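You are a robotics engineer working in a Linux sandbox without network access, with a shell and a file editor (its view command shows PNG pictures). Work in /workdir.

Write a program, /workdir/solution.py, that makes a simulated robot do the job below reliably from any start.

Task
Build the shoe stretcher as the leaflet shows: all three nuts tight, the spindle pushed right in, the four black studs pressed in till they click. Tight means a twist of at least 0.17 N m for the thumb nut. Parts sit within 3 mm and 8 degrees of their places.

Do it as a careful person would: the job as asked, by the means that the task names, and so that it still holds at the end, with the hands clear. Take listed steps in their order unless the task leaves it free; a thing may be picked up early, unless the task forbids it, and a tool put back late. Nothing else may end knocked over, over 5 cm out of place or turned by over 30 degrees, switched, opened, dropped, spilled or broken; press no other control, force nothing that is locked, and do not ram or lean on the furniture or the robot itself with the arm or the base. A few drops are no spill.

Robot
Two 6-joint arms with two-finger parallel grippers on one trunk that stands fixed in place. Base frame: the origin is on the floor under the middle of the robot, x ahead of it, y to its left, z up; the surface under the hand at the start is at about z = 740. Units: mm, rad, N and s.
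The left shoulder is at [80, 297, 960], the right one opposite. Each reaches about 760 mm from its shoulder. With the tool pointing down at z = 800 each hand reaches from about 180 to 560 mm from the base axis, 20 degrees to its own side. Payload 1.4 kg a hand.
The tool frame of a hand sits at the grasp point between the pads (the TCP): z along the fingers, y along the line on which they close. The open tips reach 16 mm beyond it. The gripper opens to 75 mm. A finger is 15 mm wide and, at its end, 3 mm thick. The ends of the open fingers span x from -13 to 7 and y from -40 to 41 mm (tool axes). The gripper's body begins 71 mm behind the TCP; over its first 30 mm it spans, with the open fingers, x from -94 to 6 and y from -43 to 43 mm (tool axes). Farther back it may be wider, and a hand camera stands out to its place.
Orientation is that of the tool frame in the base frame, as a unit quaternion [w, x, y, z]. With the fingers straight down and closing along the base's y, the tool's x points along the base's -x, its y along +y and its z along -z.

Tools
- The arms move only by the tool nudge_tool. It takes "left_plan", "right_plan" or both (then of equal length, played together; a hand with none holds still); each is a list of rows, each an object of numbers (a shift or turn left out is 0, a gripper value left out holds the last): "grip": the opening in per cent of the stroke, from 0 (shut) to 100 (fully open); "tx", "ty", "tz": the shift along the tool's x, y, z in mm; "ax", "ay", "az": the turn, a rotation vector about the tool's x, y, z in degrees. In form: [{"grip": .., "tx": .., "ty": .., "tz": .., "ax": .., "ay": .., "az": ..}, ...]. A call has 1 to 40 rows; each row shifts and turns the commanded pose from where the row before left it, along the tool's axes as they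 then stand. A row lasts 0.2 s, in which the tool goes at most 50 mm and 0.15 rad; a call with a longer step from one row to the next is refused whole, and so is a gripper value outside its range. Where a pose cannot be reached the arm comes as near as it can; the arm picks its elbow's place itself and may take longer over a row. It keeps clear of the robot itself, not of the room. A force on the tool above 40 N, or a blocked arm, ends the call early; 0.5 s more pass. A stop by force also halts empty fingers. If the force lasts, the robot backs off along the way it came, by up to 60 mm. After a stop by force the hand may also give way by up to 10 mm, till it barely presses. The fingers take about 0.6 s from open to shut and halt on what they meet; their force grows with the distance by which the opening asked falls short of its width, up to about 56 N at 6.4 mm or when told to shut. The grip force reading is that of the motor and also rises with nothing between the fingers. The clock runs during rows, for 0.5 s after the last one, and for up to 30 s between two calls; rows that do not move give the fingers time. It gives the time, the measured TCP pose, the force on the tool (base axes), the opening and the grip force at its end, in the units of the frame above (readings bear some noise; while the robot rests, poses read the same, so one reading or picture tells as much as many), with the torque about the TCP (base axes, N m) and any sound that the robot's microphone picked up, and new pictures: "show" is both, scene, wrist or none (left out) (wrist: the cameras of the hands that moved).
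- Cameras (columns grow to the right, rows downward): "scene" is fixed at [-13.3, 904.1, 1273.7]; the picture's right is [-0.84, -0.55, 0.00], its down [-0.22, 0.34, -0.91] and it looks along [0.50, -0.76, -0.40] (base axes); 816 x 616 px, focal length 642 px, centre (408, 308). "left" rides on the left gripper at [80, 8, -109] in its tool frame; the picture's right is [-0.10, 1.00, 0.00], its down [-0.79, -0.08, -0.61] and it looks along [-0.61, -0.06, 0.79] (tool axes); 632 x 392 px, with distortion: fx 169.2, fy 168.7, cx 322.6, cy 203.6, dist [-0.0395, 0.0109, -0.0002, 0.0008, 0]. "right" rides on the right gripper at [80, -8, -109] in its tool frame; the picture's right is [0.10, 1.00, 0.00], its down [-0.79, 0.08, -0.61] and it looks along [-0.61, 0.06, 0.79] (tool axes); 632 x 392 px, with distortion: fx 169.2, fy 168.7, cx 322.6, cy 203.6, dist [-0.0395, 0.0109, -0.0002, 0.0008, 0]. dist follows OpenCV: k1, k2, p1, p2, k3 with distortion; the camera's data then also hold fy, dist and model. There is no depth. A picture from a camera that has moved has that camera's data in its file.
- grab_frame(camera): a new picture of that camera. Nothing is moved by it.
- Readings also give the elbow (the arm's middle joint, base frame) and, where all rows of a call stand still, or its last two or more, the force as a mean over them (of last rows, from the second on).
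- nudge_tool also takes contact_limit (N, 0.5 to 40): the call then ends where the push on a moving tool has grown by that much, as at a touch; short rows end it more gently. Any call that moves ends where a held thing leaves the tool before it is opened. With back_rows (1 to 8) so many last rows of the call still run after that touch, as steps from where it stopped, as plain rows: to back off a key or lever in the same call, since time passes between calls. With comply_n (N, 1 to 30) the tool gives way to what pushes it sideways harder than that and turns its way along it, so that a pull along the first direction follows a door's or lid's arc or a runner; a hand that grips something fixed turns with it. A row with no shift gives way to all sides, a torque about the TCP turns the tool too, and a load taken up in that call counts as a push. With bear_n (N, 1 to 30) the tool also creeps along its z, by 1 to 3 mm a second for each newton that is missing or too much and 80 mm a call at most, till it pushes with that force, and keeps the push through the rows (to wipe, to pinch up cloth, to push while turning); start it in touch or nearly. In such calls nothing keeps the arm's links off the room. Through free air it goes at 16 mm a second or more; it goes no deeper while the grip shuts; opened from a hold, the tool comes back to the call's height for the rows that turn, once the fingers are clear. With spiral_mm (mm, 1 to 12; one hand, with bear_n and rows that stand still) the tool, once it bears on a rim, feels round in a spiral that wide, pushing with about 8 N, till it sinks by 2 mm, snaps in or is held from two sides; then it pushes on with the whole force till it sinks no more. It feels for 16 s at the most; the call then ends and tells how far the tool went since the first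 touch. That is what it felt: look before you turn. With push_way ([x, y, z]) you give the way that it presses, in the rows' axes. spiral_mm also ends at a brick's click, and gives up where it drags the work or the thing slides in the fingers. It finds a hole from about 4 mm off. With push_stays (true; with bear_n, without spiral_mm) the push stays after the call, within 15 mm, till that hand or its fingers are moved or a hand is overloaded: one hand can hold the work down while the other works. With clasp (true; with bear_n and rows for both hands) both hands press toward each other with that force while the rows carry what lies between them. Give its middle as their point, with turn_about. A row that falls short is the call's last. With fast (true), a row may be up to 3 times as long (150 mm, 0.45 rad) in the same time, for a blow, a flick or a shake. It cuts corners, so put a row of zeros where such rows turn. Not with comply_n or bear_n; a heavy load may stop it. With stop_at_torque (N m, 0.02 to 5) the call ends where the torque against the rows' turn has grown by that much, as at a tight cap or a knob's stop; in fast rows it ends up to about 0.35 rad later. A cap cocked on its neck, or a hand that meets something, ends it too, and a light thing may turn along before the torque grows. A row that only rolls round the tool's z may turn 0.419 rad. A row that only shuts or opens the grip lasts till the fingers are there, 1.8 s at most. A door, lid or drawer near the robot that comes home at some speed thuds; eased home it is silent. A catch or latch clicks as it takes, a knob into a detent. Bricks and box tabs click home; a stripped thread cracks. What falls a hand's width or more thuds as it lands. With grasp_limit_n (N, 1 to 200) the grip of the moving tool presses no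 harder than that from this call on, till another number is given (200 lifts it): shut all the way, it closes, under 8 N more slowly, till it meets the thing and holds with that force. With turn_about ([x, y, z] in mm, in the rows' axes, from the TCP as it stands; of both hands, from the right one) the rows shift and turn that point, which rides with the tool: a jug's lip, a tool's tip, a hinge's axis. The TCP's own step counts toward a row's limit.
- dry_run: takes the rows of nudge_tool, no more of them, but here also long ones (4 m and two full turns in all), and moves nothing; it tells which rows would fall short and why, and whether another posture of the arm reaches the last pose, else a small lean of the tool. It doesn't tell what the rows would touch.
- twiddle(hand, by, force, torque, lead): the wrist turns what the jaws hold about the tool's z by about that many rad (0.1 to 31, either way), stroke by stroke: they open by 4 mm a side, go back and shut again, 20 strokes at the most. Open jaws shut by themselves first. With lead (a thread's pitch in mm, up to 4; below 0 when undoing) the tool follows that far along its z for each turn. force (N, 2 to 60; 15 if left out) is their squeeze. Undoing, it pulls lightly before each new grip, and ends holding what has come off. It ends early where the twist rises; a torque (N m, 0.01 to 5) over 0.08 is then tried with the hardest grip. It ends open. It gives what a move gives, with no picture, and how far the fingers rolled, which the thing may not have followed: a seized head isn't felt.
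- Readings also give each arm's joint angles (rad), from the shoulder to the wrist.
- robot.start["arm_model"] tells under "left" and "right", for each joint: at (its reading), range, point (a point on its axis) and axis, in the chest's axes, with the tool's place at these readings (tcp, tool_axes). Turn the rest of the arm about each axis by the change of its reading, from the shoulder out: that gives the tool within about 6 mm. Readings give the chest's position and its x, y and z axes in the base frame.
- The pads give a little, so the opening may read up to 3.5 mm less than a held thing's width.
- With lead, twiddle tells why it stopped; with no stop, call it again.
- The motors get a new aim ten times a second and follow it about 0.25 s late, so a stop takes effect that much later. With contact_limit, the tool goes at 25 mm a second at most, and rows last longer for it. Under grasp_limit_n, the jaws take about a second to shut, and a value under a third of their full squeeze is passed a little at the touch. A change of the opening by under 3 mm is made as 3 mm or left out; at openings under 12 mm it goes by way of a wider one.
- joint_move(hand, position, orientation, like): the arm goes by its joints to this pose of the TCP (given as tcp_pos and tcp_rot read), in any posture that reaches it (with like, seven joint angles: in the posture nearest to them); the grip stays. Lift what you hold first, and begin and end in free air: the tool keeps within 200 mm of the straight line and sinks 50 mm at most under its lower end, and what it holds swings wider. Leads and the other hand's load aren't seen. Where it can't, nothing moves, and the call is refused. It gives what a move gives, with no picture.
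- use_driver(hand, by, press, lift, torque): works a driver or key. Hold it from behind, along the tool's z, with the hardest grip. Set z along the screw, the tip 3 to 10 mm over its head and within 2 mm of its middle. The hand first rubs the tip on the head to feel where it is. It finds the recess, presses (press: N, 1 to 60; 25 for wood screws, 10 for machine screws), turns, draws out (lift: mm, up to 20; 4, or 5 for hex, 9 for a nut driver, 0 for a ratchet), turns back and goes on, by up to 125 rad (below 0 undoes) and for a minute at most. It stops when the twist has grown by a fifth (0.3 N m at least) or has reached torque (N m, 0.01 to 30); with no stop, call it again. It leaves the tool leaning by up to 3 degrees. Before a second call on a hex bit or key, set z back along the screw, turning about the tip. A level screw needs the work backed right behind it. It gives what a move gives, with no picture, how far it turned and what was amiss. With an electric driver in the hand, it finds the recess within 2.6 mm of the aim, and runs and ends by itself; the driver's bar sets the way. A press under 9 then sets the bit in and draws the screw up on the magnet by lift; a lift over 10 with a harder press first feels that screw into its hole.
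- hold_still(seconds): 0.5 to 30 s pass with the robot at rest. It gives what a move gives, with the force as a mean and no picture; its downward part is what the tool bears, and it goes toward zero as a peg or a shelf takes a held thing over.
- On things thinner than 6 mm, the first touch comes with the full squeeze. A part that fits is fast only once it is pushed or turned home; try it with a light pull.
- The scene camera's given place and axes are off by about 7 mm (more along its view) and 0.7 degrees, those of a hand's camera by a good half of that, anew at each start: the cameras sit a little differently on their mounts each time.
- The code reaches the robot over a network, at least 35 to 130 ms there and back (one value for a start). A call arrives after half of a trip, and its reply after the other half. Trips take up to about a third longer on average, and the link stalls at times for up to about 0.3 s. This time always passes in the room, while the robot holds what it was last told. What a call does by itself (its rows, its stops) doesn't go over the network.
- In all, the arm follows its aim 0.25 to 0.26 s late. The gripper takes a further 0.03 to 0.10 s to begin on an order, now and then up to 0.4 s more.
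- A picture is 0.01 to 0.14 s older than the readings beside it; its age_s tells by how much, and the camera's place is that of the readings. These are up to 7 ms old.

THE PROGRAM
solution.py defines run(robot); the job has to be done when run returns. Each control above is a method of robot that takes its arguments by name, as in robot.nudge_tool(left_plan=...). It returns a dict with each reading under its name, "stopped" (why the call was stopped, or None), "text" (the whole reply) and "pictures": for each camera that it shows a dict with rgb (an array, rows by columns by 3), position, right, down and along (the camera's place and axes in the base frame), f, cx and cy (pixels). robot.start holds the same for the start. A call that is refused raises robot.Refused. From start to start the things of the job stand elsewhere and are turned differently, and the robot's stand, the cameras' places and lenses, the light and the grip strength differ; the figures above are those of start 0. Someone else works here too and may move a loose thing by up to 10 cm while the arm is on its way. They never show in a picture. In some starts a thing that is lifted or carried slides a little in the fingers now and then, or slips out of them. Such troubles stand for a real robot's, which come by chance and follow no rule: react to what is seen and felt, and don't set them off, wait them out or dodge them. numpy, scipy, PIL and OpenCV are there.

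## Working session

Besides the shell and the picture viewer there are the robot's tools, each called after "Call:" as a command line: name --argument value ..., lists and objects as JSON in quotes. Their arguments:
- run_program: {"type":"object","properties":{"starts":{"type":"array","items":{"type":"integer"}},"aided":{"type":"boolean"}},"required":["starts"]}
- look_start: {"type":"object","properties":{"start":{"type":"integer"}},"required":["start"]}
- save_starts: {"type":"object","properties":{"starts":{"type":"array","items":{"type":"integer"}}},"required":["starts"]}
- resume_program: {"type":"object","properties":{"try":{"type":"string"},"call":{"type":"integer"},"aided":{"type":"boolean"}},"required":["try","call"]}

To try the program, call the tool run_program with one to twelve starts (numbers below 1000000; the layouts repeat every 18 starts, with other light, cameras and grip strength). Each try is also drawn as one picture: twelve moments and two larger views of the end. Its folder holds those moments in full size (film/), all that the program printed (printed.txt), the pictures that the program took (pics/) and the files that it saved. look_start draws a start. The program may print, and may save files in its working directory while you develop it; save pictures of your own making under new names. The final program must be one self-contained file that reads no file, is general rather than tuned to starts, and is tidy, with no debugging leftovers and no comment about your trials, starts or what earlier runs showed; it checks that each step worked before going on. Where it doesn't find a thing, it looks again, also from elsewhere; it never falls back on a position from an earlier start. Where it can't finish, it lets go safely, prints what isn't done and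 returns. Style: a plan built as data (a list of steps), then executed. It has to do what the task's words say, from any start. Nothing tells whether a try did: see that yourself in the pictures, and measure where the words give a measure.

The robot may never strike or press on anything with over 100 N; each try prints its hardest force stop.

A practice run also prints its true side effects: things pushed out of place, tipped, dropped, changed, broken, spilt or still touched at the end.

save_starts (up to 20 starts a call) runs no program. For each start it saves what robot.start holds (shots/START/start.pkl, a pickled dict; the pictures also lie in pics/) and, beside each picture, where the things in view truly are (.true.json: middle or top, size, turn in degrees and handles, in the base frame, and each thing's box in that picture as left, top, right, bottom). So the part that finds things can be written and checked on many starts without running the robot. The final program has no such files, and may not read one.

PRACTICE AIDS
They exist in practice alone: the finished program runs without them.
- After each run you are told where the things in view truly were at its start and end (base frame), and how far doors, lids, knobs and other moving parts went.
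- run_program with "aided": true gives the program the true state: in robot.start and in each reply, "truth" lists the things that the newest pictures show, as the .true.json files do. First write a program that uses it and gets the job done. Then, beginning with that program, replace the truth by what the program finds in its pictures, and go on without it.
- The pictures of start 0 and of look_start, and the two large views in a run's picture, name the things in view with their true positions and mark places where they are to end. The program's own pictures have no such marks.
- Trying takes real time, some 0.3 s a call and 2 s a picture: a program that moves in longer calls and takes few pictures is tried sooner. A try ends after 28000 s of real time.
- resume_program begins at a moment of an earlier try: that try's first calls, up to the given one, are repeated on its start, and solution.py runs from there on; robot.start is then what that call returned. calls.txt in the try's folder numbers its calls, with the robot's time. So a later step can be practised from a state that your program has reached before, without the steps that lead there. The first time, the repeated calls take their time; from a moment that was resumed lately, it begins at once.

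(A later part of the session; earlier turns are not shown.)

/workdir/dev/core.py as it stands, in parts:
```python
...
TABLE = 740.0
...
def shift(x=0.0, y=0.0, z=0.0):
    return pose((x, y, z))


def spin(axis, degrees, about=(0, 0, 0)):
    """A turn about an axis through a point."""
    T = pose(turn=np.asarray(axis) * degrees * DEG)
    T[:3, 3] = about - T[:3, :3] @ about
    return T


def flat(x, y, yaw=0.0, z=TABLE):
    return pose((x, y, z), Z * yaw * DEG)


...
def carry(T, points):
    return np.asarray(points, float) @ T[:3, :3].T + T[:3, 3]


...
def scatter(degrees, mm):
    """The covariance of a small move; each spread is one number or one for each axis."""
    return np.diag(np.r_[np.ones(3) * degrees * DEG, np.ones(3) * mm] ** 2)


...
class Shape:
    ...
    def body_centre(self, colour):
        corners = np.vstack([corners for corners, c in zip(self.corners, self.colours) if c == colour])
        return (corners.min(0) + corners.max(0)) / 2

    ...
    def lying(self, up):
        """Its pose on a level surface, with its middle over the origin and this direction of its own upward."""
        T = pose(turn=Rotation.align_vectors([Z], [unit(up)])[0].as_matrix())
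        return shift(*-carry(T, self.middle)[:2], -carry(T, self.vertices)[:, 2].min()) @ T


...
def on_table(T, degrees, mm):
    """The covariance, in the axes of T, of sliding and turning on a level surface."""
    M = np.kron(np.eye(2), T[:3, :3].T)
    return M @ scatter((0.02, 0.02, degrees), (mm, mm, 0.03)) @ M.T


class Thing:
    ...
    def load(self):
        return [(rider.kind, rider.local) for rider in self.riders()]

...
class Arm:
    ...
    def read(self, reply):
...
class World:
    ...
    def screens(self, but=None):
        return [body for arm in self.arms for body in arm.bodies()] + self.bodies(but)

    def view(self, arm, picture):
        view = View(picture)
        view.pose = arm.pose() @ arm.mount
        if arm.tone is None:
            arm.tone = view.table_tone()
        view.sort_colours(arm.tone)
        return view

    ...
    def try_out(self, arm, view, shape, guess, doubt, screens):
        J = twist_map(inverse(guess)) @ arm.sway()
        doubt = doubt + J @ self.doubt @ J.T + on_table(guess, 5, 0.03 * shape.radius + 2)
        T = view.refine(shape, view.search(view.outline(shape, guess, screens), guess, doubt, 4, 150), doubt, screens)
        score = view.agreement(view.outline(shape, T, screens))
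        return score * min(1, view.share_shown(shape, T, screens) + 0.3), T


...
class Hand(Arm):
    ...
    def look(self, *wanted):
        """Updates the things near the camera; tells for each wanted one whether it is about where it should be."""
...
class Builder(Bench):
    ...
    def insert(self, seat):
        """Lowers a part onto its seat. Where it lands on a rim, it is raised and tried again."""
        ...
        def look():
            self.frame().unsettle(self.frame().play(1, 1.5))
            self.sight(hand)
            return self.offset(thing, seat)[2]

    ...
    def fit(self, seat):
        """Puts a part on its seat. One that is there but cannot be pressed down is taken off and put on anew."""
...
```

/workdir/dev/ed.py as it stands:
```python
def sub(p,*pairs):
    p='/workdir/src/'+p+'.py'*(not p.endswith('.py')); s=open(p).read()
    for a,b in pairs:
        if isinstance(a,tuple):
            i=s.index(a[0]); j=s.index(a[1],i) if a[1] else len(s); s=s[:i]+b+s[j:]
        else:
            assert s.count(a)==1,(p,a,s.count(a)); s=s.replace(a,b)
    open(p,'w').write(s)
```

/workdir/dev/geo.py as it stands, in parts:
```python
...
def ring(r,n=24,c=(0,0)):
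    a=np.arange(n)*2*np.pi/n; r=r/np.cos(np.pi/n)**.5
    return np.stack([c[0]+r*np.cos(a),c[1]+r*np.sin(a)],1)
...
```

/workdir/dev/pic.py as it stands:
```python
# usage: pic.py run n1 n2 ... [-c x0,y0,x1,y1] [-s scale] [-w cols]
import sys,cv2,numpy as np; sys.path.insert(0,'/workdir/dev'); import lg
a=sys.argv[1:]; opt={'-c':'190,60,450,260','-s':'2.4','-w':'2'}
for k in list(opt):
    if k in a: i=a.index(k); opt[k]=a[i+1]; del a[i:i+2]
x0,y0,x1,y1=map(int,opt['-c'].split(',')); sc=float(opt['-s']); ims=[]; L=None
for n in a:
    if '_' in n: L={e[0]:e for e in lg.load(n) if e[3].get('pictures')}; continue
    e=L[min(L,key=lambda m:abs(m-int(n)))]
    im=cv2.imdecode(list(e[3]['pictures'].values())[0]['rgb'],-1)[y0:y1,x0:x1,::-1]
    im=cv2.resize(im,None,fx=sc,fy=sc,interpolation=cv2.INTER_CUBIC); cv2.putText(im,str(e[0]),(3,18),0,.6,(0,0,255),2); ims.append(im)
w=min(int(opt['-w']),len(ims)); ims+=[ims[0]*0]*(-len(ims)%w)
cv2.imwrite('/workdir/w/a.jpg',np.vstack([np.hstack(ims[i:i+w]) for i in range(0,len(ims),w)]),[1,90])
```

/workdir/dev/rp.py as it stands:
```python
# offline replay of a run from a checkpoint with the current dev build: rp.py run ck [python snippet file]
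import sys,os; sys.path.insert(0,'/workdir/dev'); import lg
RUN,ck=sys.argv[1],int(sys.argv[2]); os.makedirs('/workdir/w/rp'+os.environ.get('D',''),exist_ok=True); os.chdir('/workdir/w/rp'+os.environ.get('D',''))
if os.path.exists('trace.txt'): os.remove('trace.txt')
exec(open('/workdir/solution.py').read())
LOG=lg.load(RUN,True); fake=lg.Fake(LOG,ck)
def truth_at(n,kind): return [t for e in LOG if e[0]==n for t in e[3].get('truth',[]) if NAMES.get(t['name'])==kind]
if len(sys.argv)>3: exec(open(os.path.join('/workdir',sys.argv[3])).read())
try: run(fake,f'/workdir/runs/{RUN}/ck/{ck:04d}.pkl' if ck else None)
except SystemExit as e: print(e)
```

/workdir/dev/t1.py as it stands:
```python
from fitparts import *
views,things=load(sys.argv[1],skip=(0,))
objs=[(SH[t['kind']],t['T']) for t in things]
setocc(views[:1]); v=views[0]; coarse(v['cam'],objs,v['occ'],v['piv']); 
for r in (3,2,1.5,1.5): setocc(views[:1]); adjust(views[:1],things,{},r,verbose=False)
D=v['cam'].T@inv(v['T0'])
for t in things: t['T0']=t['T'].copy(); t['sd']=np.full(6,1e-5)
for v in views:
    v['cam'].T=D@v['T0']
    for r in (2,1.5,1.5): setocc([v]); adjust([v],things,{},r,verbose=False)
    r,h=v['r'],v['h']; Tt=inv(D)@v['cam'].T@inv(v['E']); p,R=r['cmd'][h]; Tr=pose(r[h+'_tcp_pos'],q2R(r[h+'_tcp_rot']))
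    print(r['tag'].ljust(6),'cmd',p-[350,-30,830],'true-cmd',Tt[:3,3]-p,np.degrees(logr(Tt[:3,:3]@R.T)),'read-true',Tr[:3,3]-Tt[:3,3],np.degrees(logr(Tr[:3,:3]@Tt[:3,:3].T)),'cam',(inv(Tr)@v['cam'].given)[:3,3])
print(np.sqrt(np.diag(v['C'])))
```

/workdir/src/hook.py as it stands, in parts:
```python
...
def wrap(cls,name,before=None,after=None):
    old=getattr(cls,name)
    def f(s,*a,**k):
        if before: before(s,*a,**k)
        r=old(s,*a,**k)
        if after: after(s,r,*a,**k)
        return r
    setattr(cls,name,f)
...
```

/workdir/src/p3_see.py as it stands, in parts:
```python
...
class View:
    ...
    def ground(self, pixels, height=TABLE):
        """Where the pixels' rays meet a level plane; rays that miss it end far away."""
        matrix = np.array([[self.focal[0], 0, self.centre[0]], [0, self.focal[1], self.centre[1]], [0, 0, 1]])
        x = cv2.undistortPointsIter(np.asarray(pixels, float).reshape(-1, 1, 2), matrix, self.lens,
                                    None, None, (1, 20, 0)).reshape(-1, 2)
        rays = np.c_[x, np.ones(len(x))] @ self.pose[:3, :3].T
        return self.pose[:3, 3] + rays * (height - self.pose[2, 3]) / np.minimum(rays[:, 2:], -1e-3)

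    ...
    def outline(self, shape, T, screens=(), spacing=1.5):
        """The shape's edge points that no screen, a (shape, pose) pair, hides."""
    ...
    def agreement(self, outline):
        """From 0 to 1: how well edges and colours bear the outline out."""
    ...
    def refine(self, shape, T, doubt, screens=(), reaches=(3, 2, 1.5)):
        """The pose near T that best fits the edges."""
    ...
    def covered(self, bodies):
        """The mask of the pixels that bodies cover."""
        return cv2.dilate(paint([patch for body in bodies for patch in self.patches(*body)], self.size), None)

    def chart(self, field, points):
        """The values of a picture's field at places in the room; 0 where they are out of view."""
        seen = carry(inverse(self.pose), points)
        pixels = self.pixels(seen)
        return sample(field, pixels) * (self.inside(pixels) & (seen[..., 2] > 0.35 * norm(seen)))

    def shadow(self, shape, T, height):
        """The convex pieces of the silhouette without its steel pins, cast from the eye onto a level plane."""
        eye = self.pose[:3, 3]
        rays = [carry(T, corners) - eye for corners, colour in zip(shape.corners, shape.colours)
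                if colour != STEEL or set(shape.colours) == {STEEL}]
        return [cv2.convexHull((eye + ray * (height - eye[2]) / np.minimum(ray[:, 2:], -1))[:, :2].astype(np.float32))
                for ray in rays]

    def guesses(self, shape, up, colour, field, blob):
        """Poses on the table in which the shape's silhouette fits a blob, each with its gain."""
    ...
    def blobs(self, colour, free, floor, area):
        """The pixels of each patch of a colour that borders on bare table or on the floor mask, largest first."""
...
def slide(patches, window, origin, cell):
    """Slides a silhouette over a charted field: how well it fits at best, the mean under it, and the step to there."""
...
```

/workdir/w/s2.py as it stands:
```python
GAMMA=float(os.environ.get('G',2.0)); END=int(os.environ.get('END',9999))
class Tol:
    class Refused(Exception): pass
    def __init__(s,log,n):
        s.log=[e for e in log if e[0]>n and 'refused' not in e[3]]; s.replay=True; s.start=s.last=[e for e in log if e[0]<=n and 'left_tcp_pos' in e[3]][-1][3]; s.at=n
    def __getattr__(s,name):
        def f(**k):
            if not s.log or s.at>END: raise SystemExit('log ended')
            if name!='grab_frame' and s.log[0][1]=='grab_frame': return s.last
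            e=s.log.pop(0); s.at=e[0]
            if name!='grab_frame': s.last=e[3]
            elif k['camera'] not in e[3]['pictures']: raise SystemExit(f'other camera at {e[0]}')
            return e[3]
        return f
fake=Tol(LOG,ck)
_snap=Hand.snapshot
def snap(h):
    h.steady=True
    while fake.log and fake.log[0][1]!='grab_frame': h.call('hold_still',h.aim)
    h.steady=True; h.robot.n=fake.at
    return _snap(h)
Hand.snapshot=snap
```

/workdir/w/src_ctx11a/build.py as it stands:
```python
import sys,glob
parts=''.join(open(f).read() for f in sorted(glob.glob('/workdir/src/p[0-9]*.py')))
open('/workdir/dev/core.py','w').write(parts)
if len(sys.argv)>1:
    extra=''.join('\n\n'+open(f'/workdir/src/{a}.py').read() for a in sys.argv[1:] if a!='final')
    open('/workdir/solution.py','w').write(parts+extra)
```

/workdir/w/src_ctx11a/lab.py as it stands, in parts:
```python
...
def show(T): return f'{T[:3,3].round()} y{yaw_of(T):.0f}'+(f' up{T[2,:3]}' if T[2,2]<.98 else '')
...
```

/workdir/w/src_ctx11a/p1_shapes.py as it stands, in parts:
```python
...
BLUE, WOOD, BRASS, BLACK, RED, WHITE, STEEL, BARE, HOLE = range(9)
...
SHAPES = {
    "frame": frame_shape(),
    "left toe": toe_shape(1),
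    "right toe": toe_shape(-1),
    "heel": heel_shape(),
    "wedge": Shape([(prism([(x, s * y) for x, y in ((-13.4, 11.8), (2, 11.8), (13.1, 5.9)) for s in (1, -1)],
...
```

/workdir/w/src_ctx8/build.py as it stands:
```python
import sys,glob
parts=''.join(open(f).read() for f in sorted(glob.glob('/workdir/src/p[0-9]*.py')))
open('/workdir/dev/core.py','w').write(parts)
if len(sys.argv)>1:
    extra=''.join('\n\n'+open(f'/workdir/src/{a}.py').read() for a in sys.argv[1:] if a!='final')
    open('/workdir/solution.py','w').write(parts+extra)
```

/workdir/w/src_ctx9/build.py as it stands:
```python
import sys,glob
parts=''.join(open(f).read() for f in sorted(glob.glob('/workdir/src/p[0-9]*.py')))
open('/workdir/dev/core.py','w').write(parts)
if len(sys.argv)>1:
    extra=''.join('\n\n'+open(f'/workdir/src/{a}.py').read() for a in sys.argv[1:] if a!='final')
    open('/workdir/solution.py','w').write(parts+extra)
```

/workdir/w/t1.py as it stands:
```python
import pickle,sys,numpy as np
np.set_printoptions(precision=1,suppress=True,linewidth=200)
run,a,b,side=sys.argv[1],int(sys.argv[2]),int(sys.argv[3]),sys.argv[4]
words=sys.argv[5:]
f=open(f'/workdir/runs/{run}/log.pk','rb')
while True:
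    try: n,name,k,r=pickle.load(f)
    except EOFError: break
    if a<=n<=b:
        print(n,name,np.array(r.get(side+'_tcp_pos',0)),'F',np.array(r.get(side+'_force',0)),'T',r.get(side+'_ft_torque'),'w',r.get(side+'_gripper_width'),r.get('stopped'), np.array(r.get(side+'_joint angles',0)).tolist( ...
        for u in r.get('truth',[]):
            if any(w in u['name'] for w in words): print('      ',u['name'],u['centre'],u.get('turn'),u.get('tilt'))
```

View /workdir/w/a.jpg

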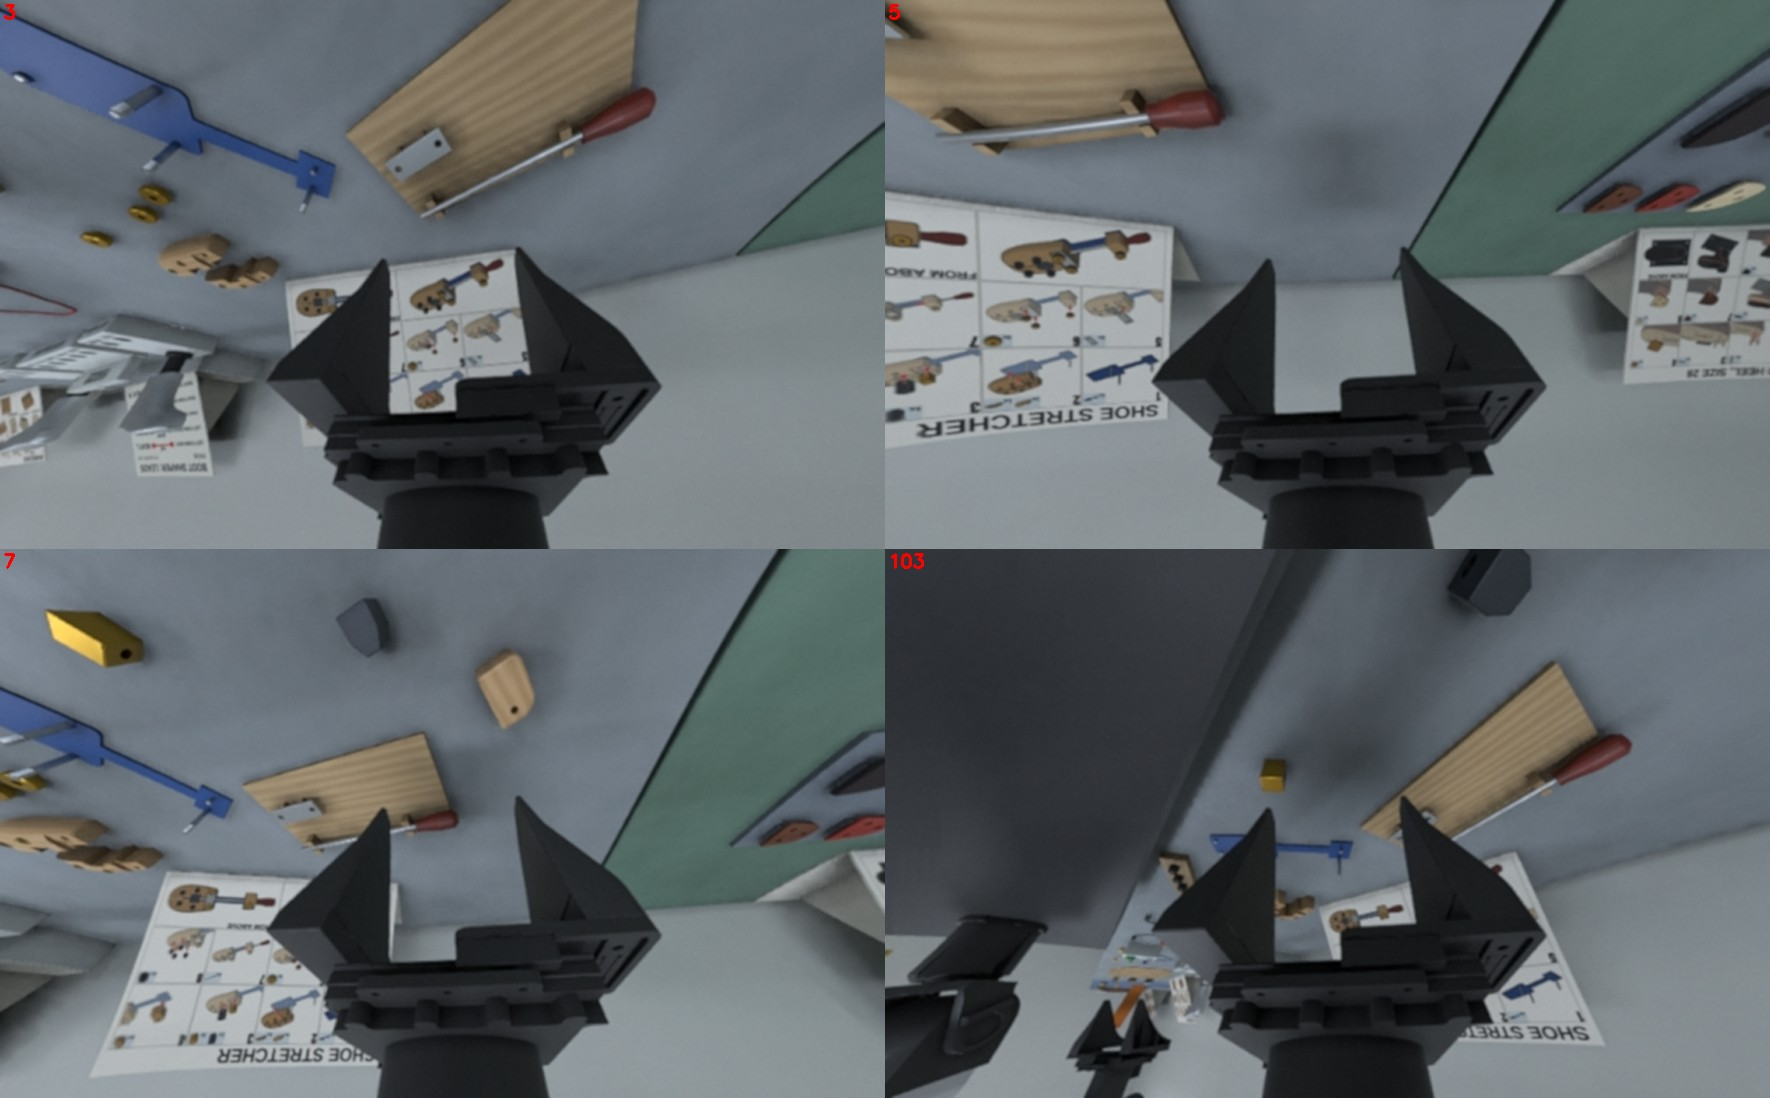

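```bash
cd /workdir; export OMP_NUM_THREADS=1 OPENBLAS_NUM_THREADS=1; awk '/def guesses/,0' src/p3_see.py | head -75; grep -n "LOOKS = " -A14 src/p1_shapes.py | cut -c1-170
cat > w/s3.py <<'EOF'
exec(open('/workdir/w/s2.py').read())
def _o(w,r,arm,view,kinds,fallen=False,area=None):
    if fake.at==7:
        lv=np.log(view.image).mean(2); print(lv[45,258],lv[60,268],lv[45,225],lv[30,290],lv[70,290])
        cv2.imwrite('/workdir/w/a.jpg',cv2.resize(np.hstack([view.colours[:200,100:450,BLACK],view.colours[:200,100:450,BARE]])*255,None,fx=2,fy=2)); raise SystemExit
wrap(World,'observe',after=_o)
def _t(w,r,arm,view,shape,guess,doubt,screens):
    if fake.at==7 and shape is SHAPES['wedge']: print(r[0],show(r[1]))
wrap(World,'try_out',after=_t)
EOF
python dev/rp.py 027_start20 0 w/s3.py
```

```text
    def guesses(self, shape, up, colour, field, blob):
        """Poses on the table in which the shape's silhouette fits a blob, each with its gain."""
        rest = shape.lying(up)
        centre = carry(rest, shape.body_centre(colour))
        height, rest = TABLE + centre[2], shift(*-centre[:2]) @ rest
        spots = self.ground(blob, height)[:, :2]
        low, high = spots.min(0), spots.max(0)
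        extent = np.ptp(np.vstack(self.shadow(shape, flat(*spots.mean(0)) @ rest, height)), axis=0).max()
        if not 0.2 < (high - low).max() / extent < 4:
            return
        cell, origin = extent / 40, low - extent
        grid = np.moveaxis(np.indices(((high - origin + extent) / cell).astype(int)[::-1])[::-1], 0, 2) * cell + origin
        window = self.chart(field, np.dstack([grid, np.full(grid.shape[:2], height)]))

        def cover(T):
            gain, share, step = slide(self.shadow(shape, T, height), window, origin, cell)
            return gain, share, shift(*step) @ T

        upright = abs(unit(up) @ (Z if shape.axis is None else shape.axis)) > 0.99
        span = 360 if not upright else 1 if shape.axis is not None else 180 if shape.twofold else 360
        ring = [cover(flat(*spots.mean(0), yaw) @ rest) for yaw in range(0, span, 12)]
        for k, (gain, share, T) in enumerate(ring):
            if share > 0.15 and gain >= max(ring[k - 1][0], ring[(k + 1) % len(ring)][0]):
                for yaws in ((-5, 0, 5), (-2, 0, 2))[:1 + (shape.radius > 100)]:
                    turned = [spin(Z, yaw, carry(T, shape.middle)) @ T for yaw in yaws]
                    gain, share, T = max(map(cover, turned), key=lambda fit: fit[0])
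                if share > 0.45:
                    yield gain, T

    def best_guesses(self, look, shape, fallen, field, blob):
        found = [guess for up in (look.rests + look.slants if fallen else look.rests[:1])
                 for guess in sorted(self.guesses(shape, up, look.colour, field, blob), key=lambda guess: -guess[0])[:4]]
        return [T for gain, T in found if gain > 0.8 * max(gain for gain, _ in found)]

    def raised(self, shape, T, heights):
        """The pose that looks like one on the table but lies on whatever a height map shows there."""
        ray = carry(T, shape.middle) - self.pose[:3, 3]
        return shift(*ray / ray[2] * min(np.median(lookup(heights, carry(T, shape.probes))) - TABLE, 14)) @ T

    def hole_pairs(self, free, area):
        """Poses of the link plate on the table, from pairs of dark spots as far apart as its holes."""
        centre = area[0] if area else self.ground([self.centre - (0, 80)])[0]
        grid = np.moveaxis(np.mgrid[-220:220:1.25, -220:220:1.25], 0, 2) + centre[:2]
        points, level = np.dstack([grid, np.full(grid.shape[:2], TABLE + 3.6)]), np.log(self.image).mean(2)
        ring = cv2.getStructuringElement(cv2.MORPH_ELLIPSE, (9, 9))
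        darkness = cv2.morphologyEx(self.chart(level, points), cv2.MORPH_BLACKHAT, ring)
        darkness = cv2.GaussianBlur(darkness, (0, 0), 1.5) * self.chart(np.float32(free), points)
        peaks = (darkness == cv2.dilate(darkness, ring)) & (darkness > 0.08) & (grid[..., 0] > PLATFORM_EDGE)
        spots = sorted(zip(-darkness[peaks], map(tuple, grid[peaks])))[:40]
        pairs = [(np.array(a), np.array(b)) for (_, b), (_, a) in itertools.combinations(spots, 2)
                 if abs(norm(np.subtract(a, b)) - 49) < 4]
        return [flat(*(a + b) / 2, np.arctan2(*(b - a)[::-1]) / DEG + 90) for a, b in pairs[:12]]

    def blobs(self, colour, free, floor, area):
        """The pixels of each patch of a colour that borders on bare table or on the floor mask, largest first."""
        mask = cv2.morphologyEx((self.colours[..., colour] > 0.5) * free, cv2.MORPH_OPEN, np.ones((3, 3)))
        _, labels, stats, middles = cv2.connectedComponentsWithStats(mask)
        outside = cv2.dilate(mask, np.ones((5, 5))) == 0
        for k in 1 + np.argsort(-stats[1:, cv2.CC_STAT_AREA]):
            spot = self.ground(middles[k], TABLE + 12)[0]
            if stats[k, cv2.CC_STAT_AREA] >= 12 and within_reach(spot) and (not area or norm(spot - area[0]) < area[1]):
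                around = outside & (cv2.dilate((labels == k).astype(np.uint8), np.ones((11, 11))) > 0)
                if np.maximum(self.colours[around, BARE], floor[around]).sum() > 0.2 * around.sum():
                    yield np.argwhere(labels == k)[:, ::-1]


def within_reach(spot):
    return spot[0] > 170 and abs(spot[1]) < 650 and min(norm((spot - arm_base(side))[:2]) for side in (1, -1)) < 800


def paint(patches, size, origin=0.0, scale=1.0):
    mask = np.zeros(np.array(size, int)[::-1], np.uint8)
    for patch in patches:
        cv2.fillConvexPoly(mask, np.rint(np.clip((patch - origin) * scale, -5e3, 5e3) * 8).astype(np.int32), 1, shift=3)
    return mask
257:LOOKS = {
258-    "board": Look(WOOD),
259-    "frame": Look(BLUE),
260-    "rack": Look(WOOD),
261-    "left toe": toe_look(1),
262-    "right toe": toe_look(-1),
263-    "heel": Look(WOOD, SIX_WAYS),
264-    "wedge": Look(BLACK, SIX_WAYS[:2] + SIX_WAYS[3:], (-X, (-0.47, 0.88, 0), (-0.47, -0.88, 0))),
265-    "bearing": Look(BRASS, (Z, X, Y)),
266-    "nut": Look(BRASS, (Z, -Z, X), ((0.79, 0, 0.61),)),
267-    "stud": Look(BLACK, (X,), ((0.75, 0, 0.66), (0.55, 0, -0.84), -Z)),
268-    "spindle": Look(RED, ((-0.04, 0, 1),)),
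269-    "link": Look(STEEL),
270-}
271-COUNTS = {**dict.fromkeys(LOOKS, 1), "nut": 3, "stud": 4}
0.26400301848132945 [252. 257. 745.] y168
0.19039157735879694 [256. 257. 742.] y51
0.3191094417025271 [256. 251. 741.] y-49
0.16788731082221833 [257. 252. 743.] y-84
4.588122 4.5558105 4.822403 4.83996 4.7168727
[ WARN:0@13.591] global loadsave.cpp:1063 imwrite_ Unsupported depth image for selected encoder is fallbacked to CV_8U.
```

View /workdir/w/a.jpg

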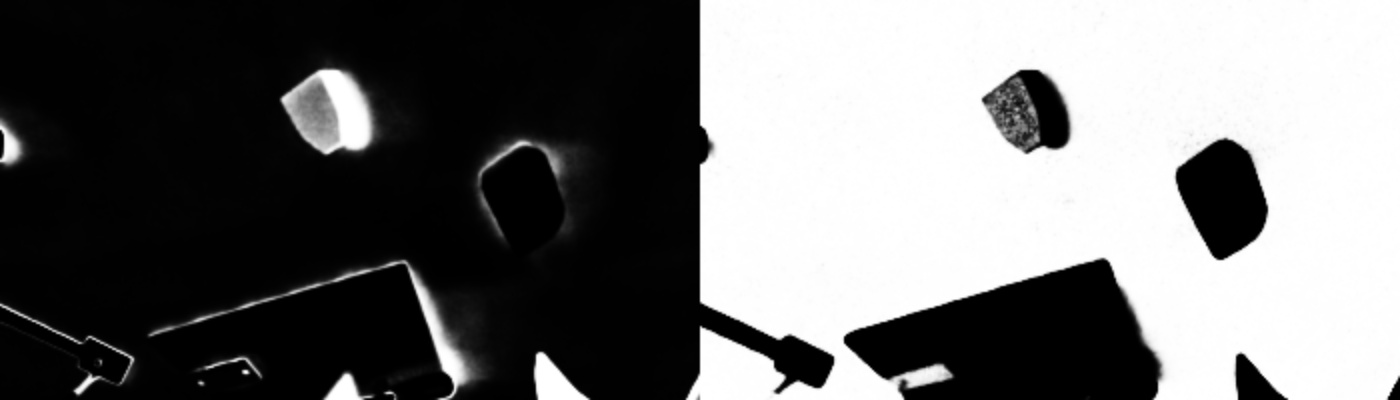

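```bash
cd /workdir; export OMP_NUM_THREADS=1 OPENBLAS_NUM_THREADS=1
cat > w/s3.py <<'EOF'
exec(open('/workdir/w/s2.py').read())
AT=int(os.environ.get('AT',7))
def _o(w,r,arm,view,kinds,fallen=False,area=None):
    if fake.at==AT:
        sh=SHAPES['wedge']; field=2*view.colours[...,BLACK]-1; free=1-view.covered(w.screens())
        for blob in view.blobs(BLACK,free,0*free,(np.array([252,250,750]),40)):
            rest=sh.lying(Z); centre=carry(rest,sh.body_centre(BLACK)); height,rest=TABLE+centre[2],shift(*-centre[:2])@rest
            spots=view.ground(blob,height)[:,:2]; low,high=spots.min(0),spots.max(0); extent=np.ptp(np.vstack(view.shadow(sh,flat(*spots.mean(0))@rest,height)),axis=0).max()
            cell,origin=extent/40,low-extent
            grid=np.moveaxis(np.indices(((high-origin+extent)/cell).astype(int)[::-1])[::-1],0,2)*cell+origin
            window=view.chart(field*free,np.dstack([grid,np.full(grid.shape[:2],height)]))
            for yaw in range(0,360,12):
                T=flat(*spots.mean(0),yaw)@rest; gain,share,step=slide(view.shadow(sh,T,height),window,origin,cell); T=shift(*step)@T
                t0=time.time(); s,F=w.try_out(arm,view,sh,T,scatter(.15,.2),w.screens()); t1=time.time()
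                D=on_table(T,8,4)+scatter(.3,.5); F2=view.refine(sh,T,D,w.screens(),(5,4,3,2,1.5)); s2=view.agreement(view.outline(sh,F2,w.screens()))
                print(yaw,'gain%.0f'%gain,show(T),'%.2f'%s,show(F),'%.2f'%s2,show(F2),'%.0fms'%(1000*(t1-t0)))
        raise SystemExit
wrap(World,'observe',after=_o)
EOF
python dev/rp.py 027_start20 0 w/s3.py | cut -c1-130
```

```text
0 gain0 [258. 256. 740.] y0 0.73 [258. 249. 741.] y16 0.17 [257. 256. 740.] y6 25ms
12 gain0 [261. 257. 740.] y12 0.76 [258. 249. 741.] y17 0.14 [260. 257. 740.] y14 23ms
24 gain0 [261. 257. 740.] y24 0.77 [258. 249. 742.] y17 0.13 [260. 257. 740.] y19 24ms
36 gain1 [261. 258. 740.] y36 0.15 [260. 258. 740.] y44 0.13 [260. 258. 740.] y37 25ms
48 gain1 [260. 258. 740.] y48 0.20 [259. 258. 742.] y51 0.20 [259. 258. 740.] y51 23ms
60 gain0 [260. 258. 740.] y60 0.21 [259. 258. 742.] y53 0.15 [260. 258. 740.] y55 23ms
72 gain0 [261. 258. 740.] y72 0.16 [259. 255. 742.] y64 0.14 [262. 259. 740.] y73 24ms
84 gain0 [261. 257. 740.] y84 0.18 [258. 255. 742.] y76 0.11 [261. 259. 740.] y82 23ms
96 gain0 [260. 257. 740.] y96 0.14 [253. 252. 741.] y102 0.13 [260. 255. 740.] y96 24ms
108 gain0 [260. 257. 740.] y108 0.22 [254. 251. 741.] y113 0.10 [259. 256. 740.] y107 25ms
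120 gain0 [260. 256. 740.] y120 0.28 [254. 250. 741.] y124 0.08 [260. 256. 740.] y118 23ms
132 gain0 [260. 256. 740.] y132 0.41 [255. 250. 742.] y133 0.13 [261. 255. 740.] y137 23ms
144 gain0 [258. 258. 740.] y144 0.14 [256. 255. 740.] y155 0.13 [258. 257. 740.] y146 23ms
156 gain1 [257. 257. 740.] y156 0.27 [256. 257. 743.] y165 0.26 [256. 256. 740.] y162 24ms
168 gain1 [257. 256. 740.] y168 0.24 [256. 257. 743.] y169 0.23 [256. 256. 740.] y167 24ms
180 gain1 [258. 256. 740.] y180 0.16 [258. 257. 741.] y179 0.18 [258. 257. 740.] y178 25ms
192 gain1 [257. 255. 740.] y-168 0.21 [256. 255. 741.] y-167 0.22 [256. 256. 740.] y-164 21ms
204 gain0 [256. 255. 740.] y-156 0.28 [256. 254. 741.] y-158 0.25 [256. 254. 740.] y-156 27ms
216 gain0 [256. 256. 740.] y-144 0.26 [256. 254. 741.] y-153 0.18 [256. 255. 740.] y-148 26ms
228 gain0 [255. 256. 740.] y-132 0.14 [255. 255. 740.] y-139 0.15 [254. 257. 740.] y-132 28ms
240 gain0 [256. 257. 740.] y-120 0.18 [253. 255. 741.] y-114 0.12 [256. 257. 740.] y-120 23ms
252 gain0 [258. 255. 740.] y-108 0.22 [255. 249. 742.] y-101 0.16 [258. 254. 740.] y-103 26ms
264 gain0 [260. 253. 740.] y-96 0.16 [261. 253. 741.] y-90 0.12 [260. 253. 740.] y-94 23ms
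276 gain1 [261. 254. 740.] y-84 0.17 [261. 254. 741.] y-84 0.17 [261. 254. 740.] y-84 25ms
288 gain0 [261. 254. 740.] y-72 0.14 [262. 254. 740.] y-76 0.18 [262. 256. 740.] y-76 23ms
300 gain1 [261. 254. 740.] y-60 0.25 [259. 253. 742.] y-54 0.12 [260. 255. 740.] y-59 23ms
312 gain1 [260. 255. 740.] y-48 0.30 [259. 253. 741.] y-49 0.31 [259. 253. 740.] y-47 26ms
324 gain0 [260. 256. 740.] y-36 0.33 [259. 253. 741.] y-44 0.18 [259. 254. 740.] y-39 24ms
336 gain0 [259. 258. 740.] y-24 0.15 [258. 261. 741.] y-20 0.15 [259. 258. 740.] y-27 25ms
348 gain0 [258. 259. 740.] y-12 0.18 [258. 263. 741.] y-17 0.13 [257. 259. 740.] y-14 24ms
```

```bash
cd /workdir; export OMP_NUM_THREADS=1 OPENBLAS_NUM_THREADS=1
cat > w/e1.py <<'EOF'
from ed import sub
sub('p3_see',
('''        """Poses on the table in which the shape's silhouette fits a blob, each with its gain."""''',
'''        """Poses on the table in which the shape's silhouette fits a blob, each with its gain. A black part merges
        with its shadow, so that its silhouette does not tell how it is turned."""'''),
('''extent < 4:
            return
''','''extent < 4:
            return []
'''),
(('''        for k, (gain, share, T) in enumerate(ring):''','''    def raised'''),
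'''        if colour == BLACK and upright:
            return [(max(fit[0] for fit in ring), T) for _, share, T in ring[::2] if share > 0.45]
        found = []
        for k, (gain, share, T) in enumerate(ring):
            if share > 0.15 and gain >= max(ring[k - 1][0], ring[(k + 1) % len(ring)][0]):
                for yaws in ((-5, 0, 5), (-2, 0, 2))[:1 + (shape.radius > 100)]:
                    turned = [spin(Z, yaw, carry(T, shape.middle)) @ T for yaw in yaws]
                    gain, share, T = max(map(cover, turned), key=lambda fit: fit[0])
                if share > 0.45:
                    found.append((gain, T))
        return sorted(found, key=lambda guess: -guess[0])[:4]

    def best_guesses(self, look, shape, fallen, field, blob):
        found = [guess for up in (look.rests + look.slants if fallen else look.rests[:1])
                 for guess in self.guesses(shape, up, look.colour, field, blob)]
        return [T for gain, T in found if gain > 0.8 * max(gain for gain, _ in found)]

'''))
EOF
cd dev; PYTHONPATH=. python ../w/e1.py; cd ../src; python build.py lab hook; cd ..; END=15 python dev/rp.py 027_start20 0 w/s2.py; grep observe w/rp/trace.txt | head -7
awk '/=== .*right nut 0/{p=1} /=== .*heel nut 3/{p=0} p' runs/027_start43/trace.txt | grep -vE "^#[0-9]+ +F\[|look . frame:T0.[6-9]. nut:T|observe \['nut" | cut -c1-150 | head -90; python dev/tru.py 027_start43 frame 200 600 6
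```

```text
log ended
#3  observe all False frame0.00 right0.00 left 0.00 nut0.00 nut0.00
#5  observe all False frame0.00 right0.00 left 0.00 nut0.00 nut0.00
#7  observe all False frame0.54 nut0.43 nut0.00 board0.00 left 0.00 heel0.00 right0.00 beari0.00 wedge0.00
#10  observe all False frame0.68 nut0.00 nut0.00 board0.66 left 0.81 heel0.87 right0.83 beari0.93 wedge0.96
#12  observe all False frame0.00 nut0.00 nut0.00 board0.00 left 0.79 heel0.00 right0.82 beari0.00 wedge0.00
#14  observe all False frame0.66 nut0.95 nut0.94 board0.69 left 0.77 heel0.00 right0.75 beari0.55 wedge0.00 rack0.00 nut0.00
=== #246 t425 cpu75 tighten the right nut 0
#246 plan nut [ 366. -244.  740.] y-2 right [ 366. -244.  761.] z[-0. -0. -1.] yaw-2 skew0 w23 o47
#250  look r nut:T0.92
#252  look r nut:F0.00
#252  LOST nut [ 366. -244.  740.] y-2
#252 SETBACK the nut has been moved
=== #252 t438 cpu78 tighten the right nut 1
#257 plan nut [ 405. -304.  740.] y5 right [ 405. -304.  760.] z[-0.  0. -1.] yaw-85 skew0 w23 o47
#259  look r nut:T0.92
#261  look r nut:T0.89
#263  grasped nut F[-0. -0.  2.] Mz0.00 w21.7 lag[-1.4 -0.7 -2.1] off [-0.3 -0.  -0.4]
#265  look r nut:T0.85 (dz0 tilt1/0)
#275  look r frame:T0.79
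#275  choose nut True 0.86 moved [ 0.1  0.   0.   0.  -0.2  0. ]
#275  left nut True [0.1 0.1 6. ] frame [375. -17. 740.] y-81
#318 nudge_tool stopped in row 29 (left hand): the torque grew by the amount asked; the commanded pose is now the measured one
#324  look l frame:F0.03 nut:T0.85
#324  LOST frame [378.  -8. 740.] y-86
#324 SETBACK the frame has been moved
=== #324 t602 cpu88 tighten the right nut 2
#328  observe ['frame'] False 
#328  observe ['frame'] True 
#331  observe ['frame'] False frame0.00
#331 plan frame [332.  -9. 740.] y-8 left [302.  -5. 757.] z[-0. -0. -1.] yaw-8 skew0 w18 o42
#334  look l frame:T0.65
#336  look l frame:T0.68
#337 SETBACK the fingers did not get down beside the frame
=== #337 t635 cpu92 tighten the right nut 3
#342  look l frame:T0.70
#343   tip [ 0.4 -0.8  0.8] F[-0. -0.  1.] Mz0.02 w0.0 lag[ 0.2  1.8 -4. ]
#350  tapped nut True
#356 nudge_tool stopped in row 2 (left hand): the torque grew by the amount asked; the commanded pose is now the measured one
=== #363 t673 cpu94 tighten the left nut 0
#363 plan frame [333. -10. 740.] y-7 left [303.  -6. 757.] z[-0. -0. -1.] yaw-7 skew0 w18 o42
#366  look l frame:T0.72
#368  look l frame:T0.71
#369 SETBACK the fingers did not get down beside the frame
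=== #369 t680 cpu95 tighten the left nut 1
#371 plan nut [ 534. -284.  740.] y4 right [ 534. -284.  761.] z[-0.  0. -1.] yaw-86 skew0 w23 o47
#375  look r nut:T0.92
#377  look r nut:T0.89
#379  grasped nut F[-1.  0.  0.] Mz0.03 w21.7 lag[ 1.4  1.5 -2.8] off [ 0.4 -0.2 -1.1]
#381  look r nut:T0.85 (dz-1 tilt0/1)
#391  look r frame:T0.74
#391  choose nut True 0.91 moved [ 0.   0.1  0.   0.1  0.1 -0.1]
#391  left nut True [0.  0.2 5.9] frame [333. -17. 740.] y-4
#430 nudge_tool stopped in row 29 (right hand): the torque grew by the amount asked; the commanded pose is now the measured one
#439 nudge_tool stopped in row 2 (right hand): the torque grew by the amount asked; the commanded pose is now the measured one
=== #446 t838 cpu105 tighten the heel nut 0
#446 plan frame [329. -14. 740.] y-4 left [299. -12. 757.] z[-0. -0. -1.] yaw-4 skew0 w18 o42
#450  look l frame:T0.73
#452  look l frame:T0.72
#453 SETBACK the fingers did not get down beside the frame
=== #453 t855 cpu107 tighten the heel nut 1
#455 plan nut [ 534. -284.  740.] y-0 right [ 534. -284.  760.] z[-0.  0. -1.] yaw90 skew0 w23 o47
#459  look r nut:F0.00
#459  LOST nut [ 534. -284.  740.] y-0
#461 plan nut [ 475. -420.  740.] y-6 right [ 475. -420.  760.] z[-0.  0. -1.] yaw84 skew0 w23 o47
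#463  look r nut:T0.76
#465  look r nut:T0.75
#467  grasped nut F[0. 1. 0.] Mz0.01 w21.7 lag[ 0.2 -0.2 -0.6] off [ 0.7 -0.6  0.9]
#469  look r nut:T0.87 (dz-0 tilt1/1)
#479  look r frame:T0.75
#479  choose nut True 0.81 moved [-0.  -0.   0.   0.1 -0.1 -0.1]
#479  left nut True [-0.  -0.1  5.9] frame [331. -15. 740.] y-1
#549 nudge_tool stopped in row 8 (left hand): the torque grew by the amount asked; the commanded pose is now the measured one
#559 nudge_tool heard: thud, thud
#561  look l frame:F0.01 nut:F0.00
#561  LOST frame [323. -24. 740.] y-16
#561 SETBACK the frame has been moved
=== #561 t1053 cpu122 tighten the heel nut 2
#565  observe ['frame'] False 
#565  observe ['frame'] True 
#568  observe ['frame'] False 
#568  observe ['frame'] True 
#571  observe ['frame'] False 
#571  observe ['frame'] True 
#574  observe ['frame'] False 
#574  observe ['frame'] True 
#577  observe ['frame'] False 
#577  observe ['frame'] True 
#580  observe ['frame'] False 
#580  observe ['frame'] True 
#584  observe ['frame'] False 
#584  observe ['frame'] True 
#587  observe ['frame'] False 
#587  observe ['frame'] True 
#590  observe ['frame'] False 
#590  observe ['frame'] True 
#592  observe ['frame'] False 
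#310 382 -11 766 t0 | #322 339 -8 766 t0 | #356 339 -14 766 t0 | #528 333 -16 766 t0 | #549 327 -24 766 t0 | #551 321 -29 769 t8 | #553 312 -35 771 t15 | #554 289 -40 765 t13 | #555 269 -44 759 t16 | #556 248 -50 749 t11 | #557 222 83 658 t102 | #558 242 30 673 t85 | #559 214 71 105 t40 | #595 220 74 102 t39 | 
```

```bash
cd /workdir; awk '/^#27[5-9]|^#2[89][0-9]|^#3[01][0-9]|^#32[0-4]/' runs/027_start43/trace.txt | cut -c1-130 | tail -42; python w/t1.py 027_start43 316 324 left frame | cut -c1-150
```

```text
#275  look r frame:T0.79
#275  choose nut True 0.86 moved [ 0.1  0.   0.   0.  -0.2  0. ]
#275  left nut True [0.1 0.1 6. ] frame [375. -17. 740.] y-81
#279  look l frame:T0.79 nut:T0.84
#290  look l frame:T0.80 nut:T0.86
#301  look l frame:T0.80 nut:T0.88
#303     F[-1. -0. 14.] Mz-0.06 w21.7 lag[-15.9  34.4 -42.8] off [0.4 0.4 1.1] yaw50
#304     F[ 2. -2. 13.] Mz0.06 w21.7 lag[-28.8  28.3 -41.6] off [0.4 0.4 1.1] yaw-149
#305     F[-2.  2.  0.] Mz0.00 w21.7 lag[0.7 0.1 3.9] off [0.4 0.4 1.1] yaw-147
#308  look l frame:T0.71 nut:T0.81
#310     F[-0. -1. 13.] Mz0.04 w21.7 lag[-15.6  34.8 -43.1] off [0.1 0.4 0.7] yaw50
#311     F[ 3. -3. 12.] Mz0.02 w21.7 lag[-29.1  27.8 -42.2] off [0.1 0.4 0.7] yaw-149
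#312     F[ 3. -3. -0.] Mz-0.06 w21.7 lag[ 0.5 -0.3  3.1] off [0.1 0.4 0.7] yaw-147
#315  look l frame:T0.69 nut:T0.77
#317     F[-1. -0. 12.] Mz-0.05 w21.7 lag[-15.8  34.7 -43.3] off [-0.   0.5  0.1] yaw50
#318 nudge_tool stopped in row 29 (left hand): the torque grew by the amount asked; the commanded pose is now the measured one
#318     F[-4.  4.  1.] Mz-0.02 w21.7 lag[0. 0. 0.] off [-0.   0.5  0.1] yaw-134
#319     F[-1.  1. 13.] Mz0.00 w21.7 lag[-24.9  23.7 -41.2] off [-0.   0.5  0.1] yaw-134
#320     F[ 2. -2. 15.] Mz0.13 w21.7 lag[-27.5  28.8 -42.1] off [-0.   0.5  0.1] yaw-148
#321     F[-0.  2. -0.] Mz-0.05 w21.7 lag[1.4 0.1 3.9] off [-0.   0.5  0.1] yaw-147
#324  look l frame:F0.03 nut:T0.85
#324  LOST frame [378.  -8. 740.] y-86
#324 SETBACK the frame has been moved
316 nudge_tool [351.7 -53.9 803. ] F [-1.1  0.9  0.3] T [0.02, 0.03, 0.01] w 31.9 None [0.775, 0.801, 0.0, 1.428, 0.85, 1.541, 1.599]
       stretcher frame [382.0, -13.0, 766.0] None 0
317 nudge_tool [350.5 -52.8 799.4] F [-1.2 -0.4 12. ] T [-0.15, 0.01, -0.05] w 21.7 None [0.777, 0.808, 0.0, 1.428, 0.853, 1.546, 1.597]
       stretcher frame [381.0, -13.0, 766.0] None 0
318 nudge_tool [353.3 -57.2 799.5] F [-3.9  4.5  1.1] T [-0.33, -0.1, -0.02] w 21.7 stopped in row 29 (left hand): the torque grew by the amount asked
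       stretcher frame [381.0, -11.0, 766.0] None 0
319 nudge_tool [349.6 -59.  796. ] F [-1.   0.8 12.6] T [-0.16, -0.09, 0.0] w 21.7 None [0.97, 0.85, 0.0, 1.351, 0.88, 1.527, -1.421]
       stretcher frame [381.0, -11.0, 766.0] None 0
320 nudge_tool [348.5 -59.6 797.1] F [ 2.5 -2.5 14.7] T [0.15, 0.16, 0.13] w 21.7 None [0.974, 0.808, 0.0, 1.428, 0.846, 1.525, -1.67]
       stretcher frame [381.0, -11.0, 766.0] None 0
321 nudge_tool [351.9 -59.3 800.1] F [-0.4  2.4 -0.4] T [0.06, 0.08, -0.05] w 21.7 None [0.972, 0.806, 0.0, 1.419, 0.85, 1.538, -1.655]
       stretcher frame [381.0, -11.0, 766.0] None 0
322 nudge_tool [349.9 -54.8 801.3] F [ 2.6 -2.5 -0.4] T [0.03, 0.01, -0.03] w 31.5 None [0.78, 0.81, 0.0, 1.417, 0.862, 1.545, 1.602]
       stretcher frame [339.0, -8.0, 766.0] None 0
323 joint_move [352.  -54.3 803.7] F [ 2.5 -1.   0.8] T [0.02, 0.04, 0.02] w 31.5 None [0.777, 0.803, 0.0, 1.421, 0.857, 1.546, 1.599]
       stretcher frame [339.0, -8.0, 766.0] None 0
324 grab_frame 0 F 0 T None w None None 0
       stretcher frame [339.0, -8.0, 766.0] None 0
```

```bash
cd /workdir; python - <<'EOF'
import sys; sys.path.insert(0,'dev'); import lg
L=lg.load('027_start43'); t=0
for n,name,k,r in L:
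    if 't' in r and name!='grab_frame':
        if n in (306,313,322) or 549<=n<=559:
            p=k.get('left_plan',[]); print(n,name,'dt%.2f'%(r['t']-t),len(p),{a:b for a,b in k.items() if 'plan' not in a},r['left_tcp_pos'],r['left_force'],r['left_ft_torque'][2],r['left_gripper_width'],[(u['centre'],u['yaw'],u['tilt']) for u in r.get('truth',[]) if 'frame' in u['name']]); 
            if n==322: print(p[:3])
        t=r['t']
EOF
python dev/pic.py 027_start43 315 324 546 561 -c 60,0,580,330 -s 1.6
```

```text
306 nudge_tool dt2.80 11 {'fast': True} [351.9, -53.8, 804.1] [4.3, -3.8, -1.5] -0.04 32.7 [([383.0, -12.0, 766.0], -85.0, 0)]
313 nudge_tool dt2.80 11 {'fast': True} [351.9, -54.2, 803.7] [4.3, -2.7, -0.4] -0.01 31.5 [([382.0, -13.0, 766.0], -85.0, 0)]
322 nudge_tool dt3.00 11 {'fast': True} [349.9, -54.8, 801.3] [2.6, -2.5, -0.4] -0.03 31.5 [([339.0, -8.0, 766.0], -8.0, 0)]
[{'ax': 0.0, 'ay': 0.0, 'az': 0.0, 'tx': 0.0, 'ty': 0.0, 'tz': 0.0, 'grip': 42.666666666666664}, {'ax': 0.0026, 'ay': 0.0587, 'az': -17.4995, 'tx': 0.7488, 'ty': 0.0806, 'tz': -0.2347}, {'ax': -0.0272, 'ay': 0.1026, 'az': -19.998, 'tx': 0.9593, 'ty': 0.0853, 'tz': 0.6344}]
549 nudge_tool dt3.90 18 {'stop_at_torque': 0.1} [237.7, 7.7, 801.1] [0.1, -0.9, -0.4] -0.04 21.7 [([327.0, -24.0, 766.0], -22.0, 0)]
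550 nudge_tool dt1.60 5 {} [237.4, 9.5, 797.5] [0.6, -1.2, 13.7] 0.07 21.7 [([326.0, -24.0, 766.0], -22.0, 2)]
551 nudge_tool dt1.00 2 {} [239.0, 15.1, 791.7] [-1.5, 2.8, 11.8] 0.12 21.7 [([321.0, -29.0, 769.0], -32.0, 8)]
552 nudge_tool dt0.80 1 {} [240.5, 17.9, 789.3] [0.8, -0.4, 10.0] 0.15 21.7 [([318.0, -32.0, 770.0], -37.0, 11)]
553 nudge_tool dt0.80 1 {} [240.7, 20.5, 786.3] [-2.2, 3.5, 9.1] 0.14 21.7 [([312.0, -35.0, 771.0], -43.0, 15)]
554 nudge_tool dt0.80 1 {} [231.9, 24.5, 782.9] [-0.5, 0.8, 4.2] -0.06 21.7 [([289.0, -40.0, 765.0], -52.0, 13)]
555 nudge_tool dt1.00 2 {} [232.2, 28.7, 773.5] [-1.9, 4.7, 1.9] 0.21 21.7 [([269.0, -44.0, 759.0], -67.0, 16)]
556 nudge_tool dt0.90 1 {} [231.9, 27.6, 769.4] [-0.8, 0.7, 0.3] -0.06 21.7 [([248.0, -50.0, 749.0], -79.0, 11)]
557 nudge_tool dt1.00 2 {} [228.3, 27.0, 757.1] [1.5, -1.1, -2.9] 0.0 21.7 [([222.0, 83.0, 658.0], 71.0, 102)]
558 nudge_tool dt1.60 5 {} [238.8, 1.6, 782.9] [-0.5, 1.2, -2.0] 0.01 21.7 [([242.0, 30.0, 673.0], 8.0, 85)]
559 nudge_tool dt2.30 7 {'fast': True} [235.8, 4.1, 801.7] [2.4, -3.2, -1.2] -0.03 31.5 [([214.0, 71.0, 105.0], 2.0, 40)]
```

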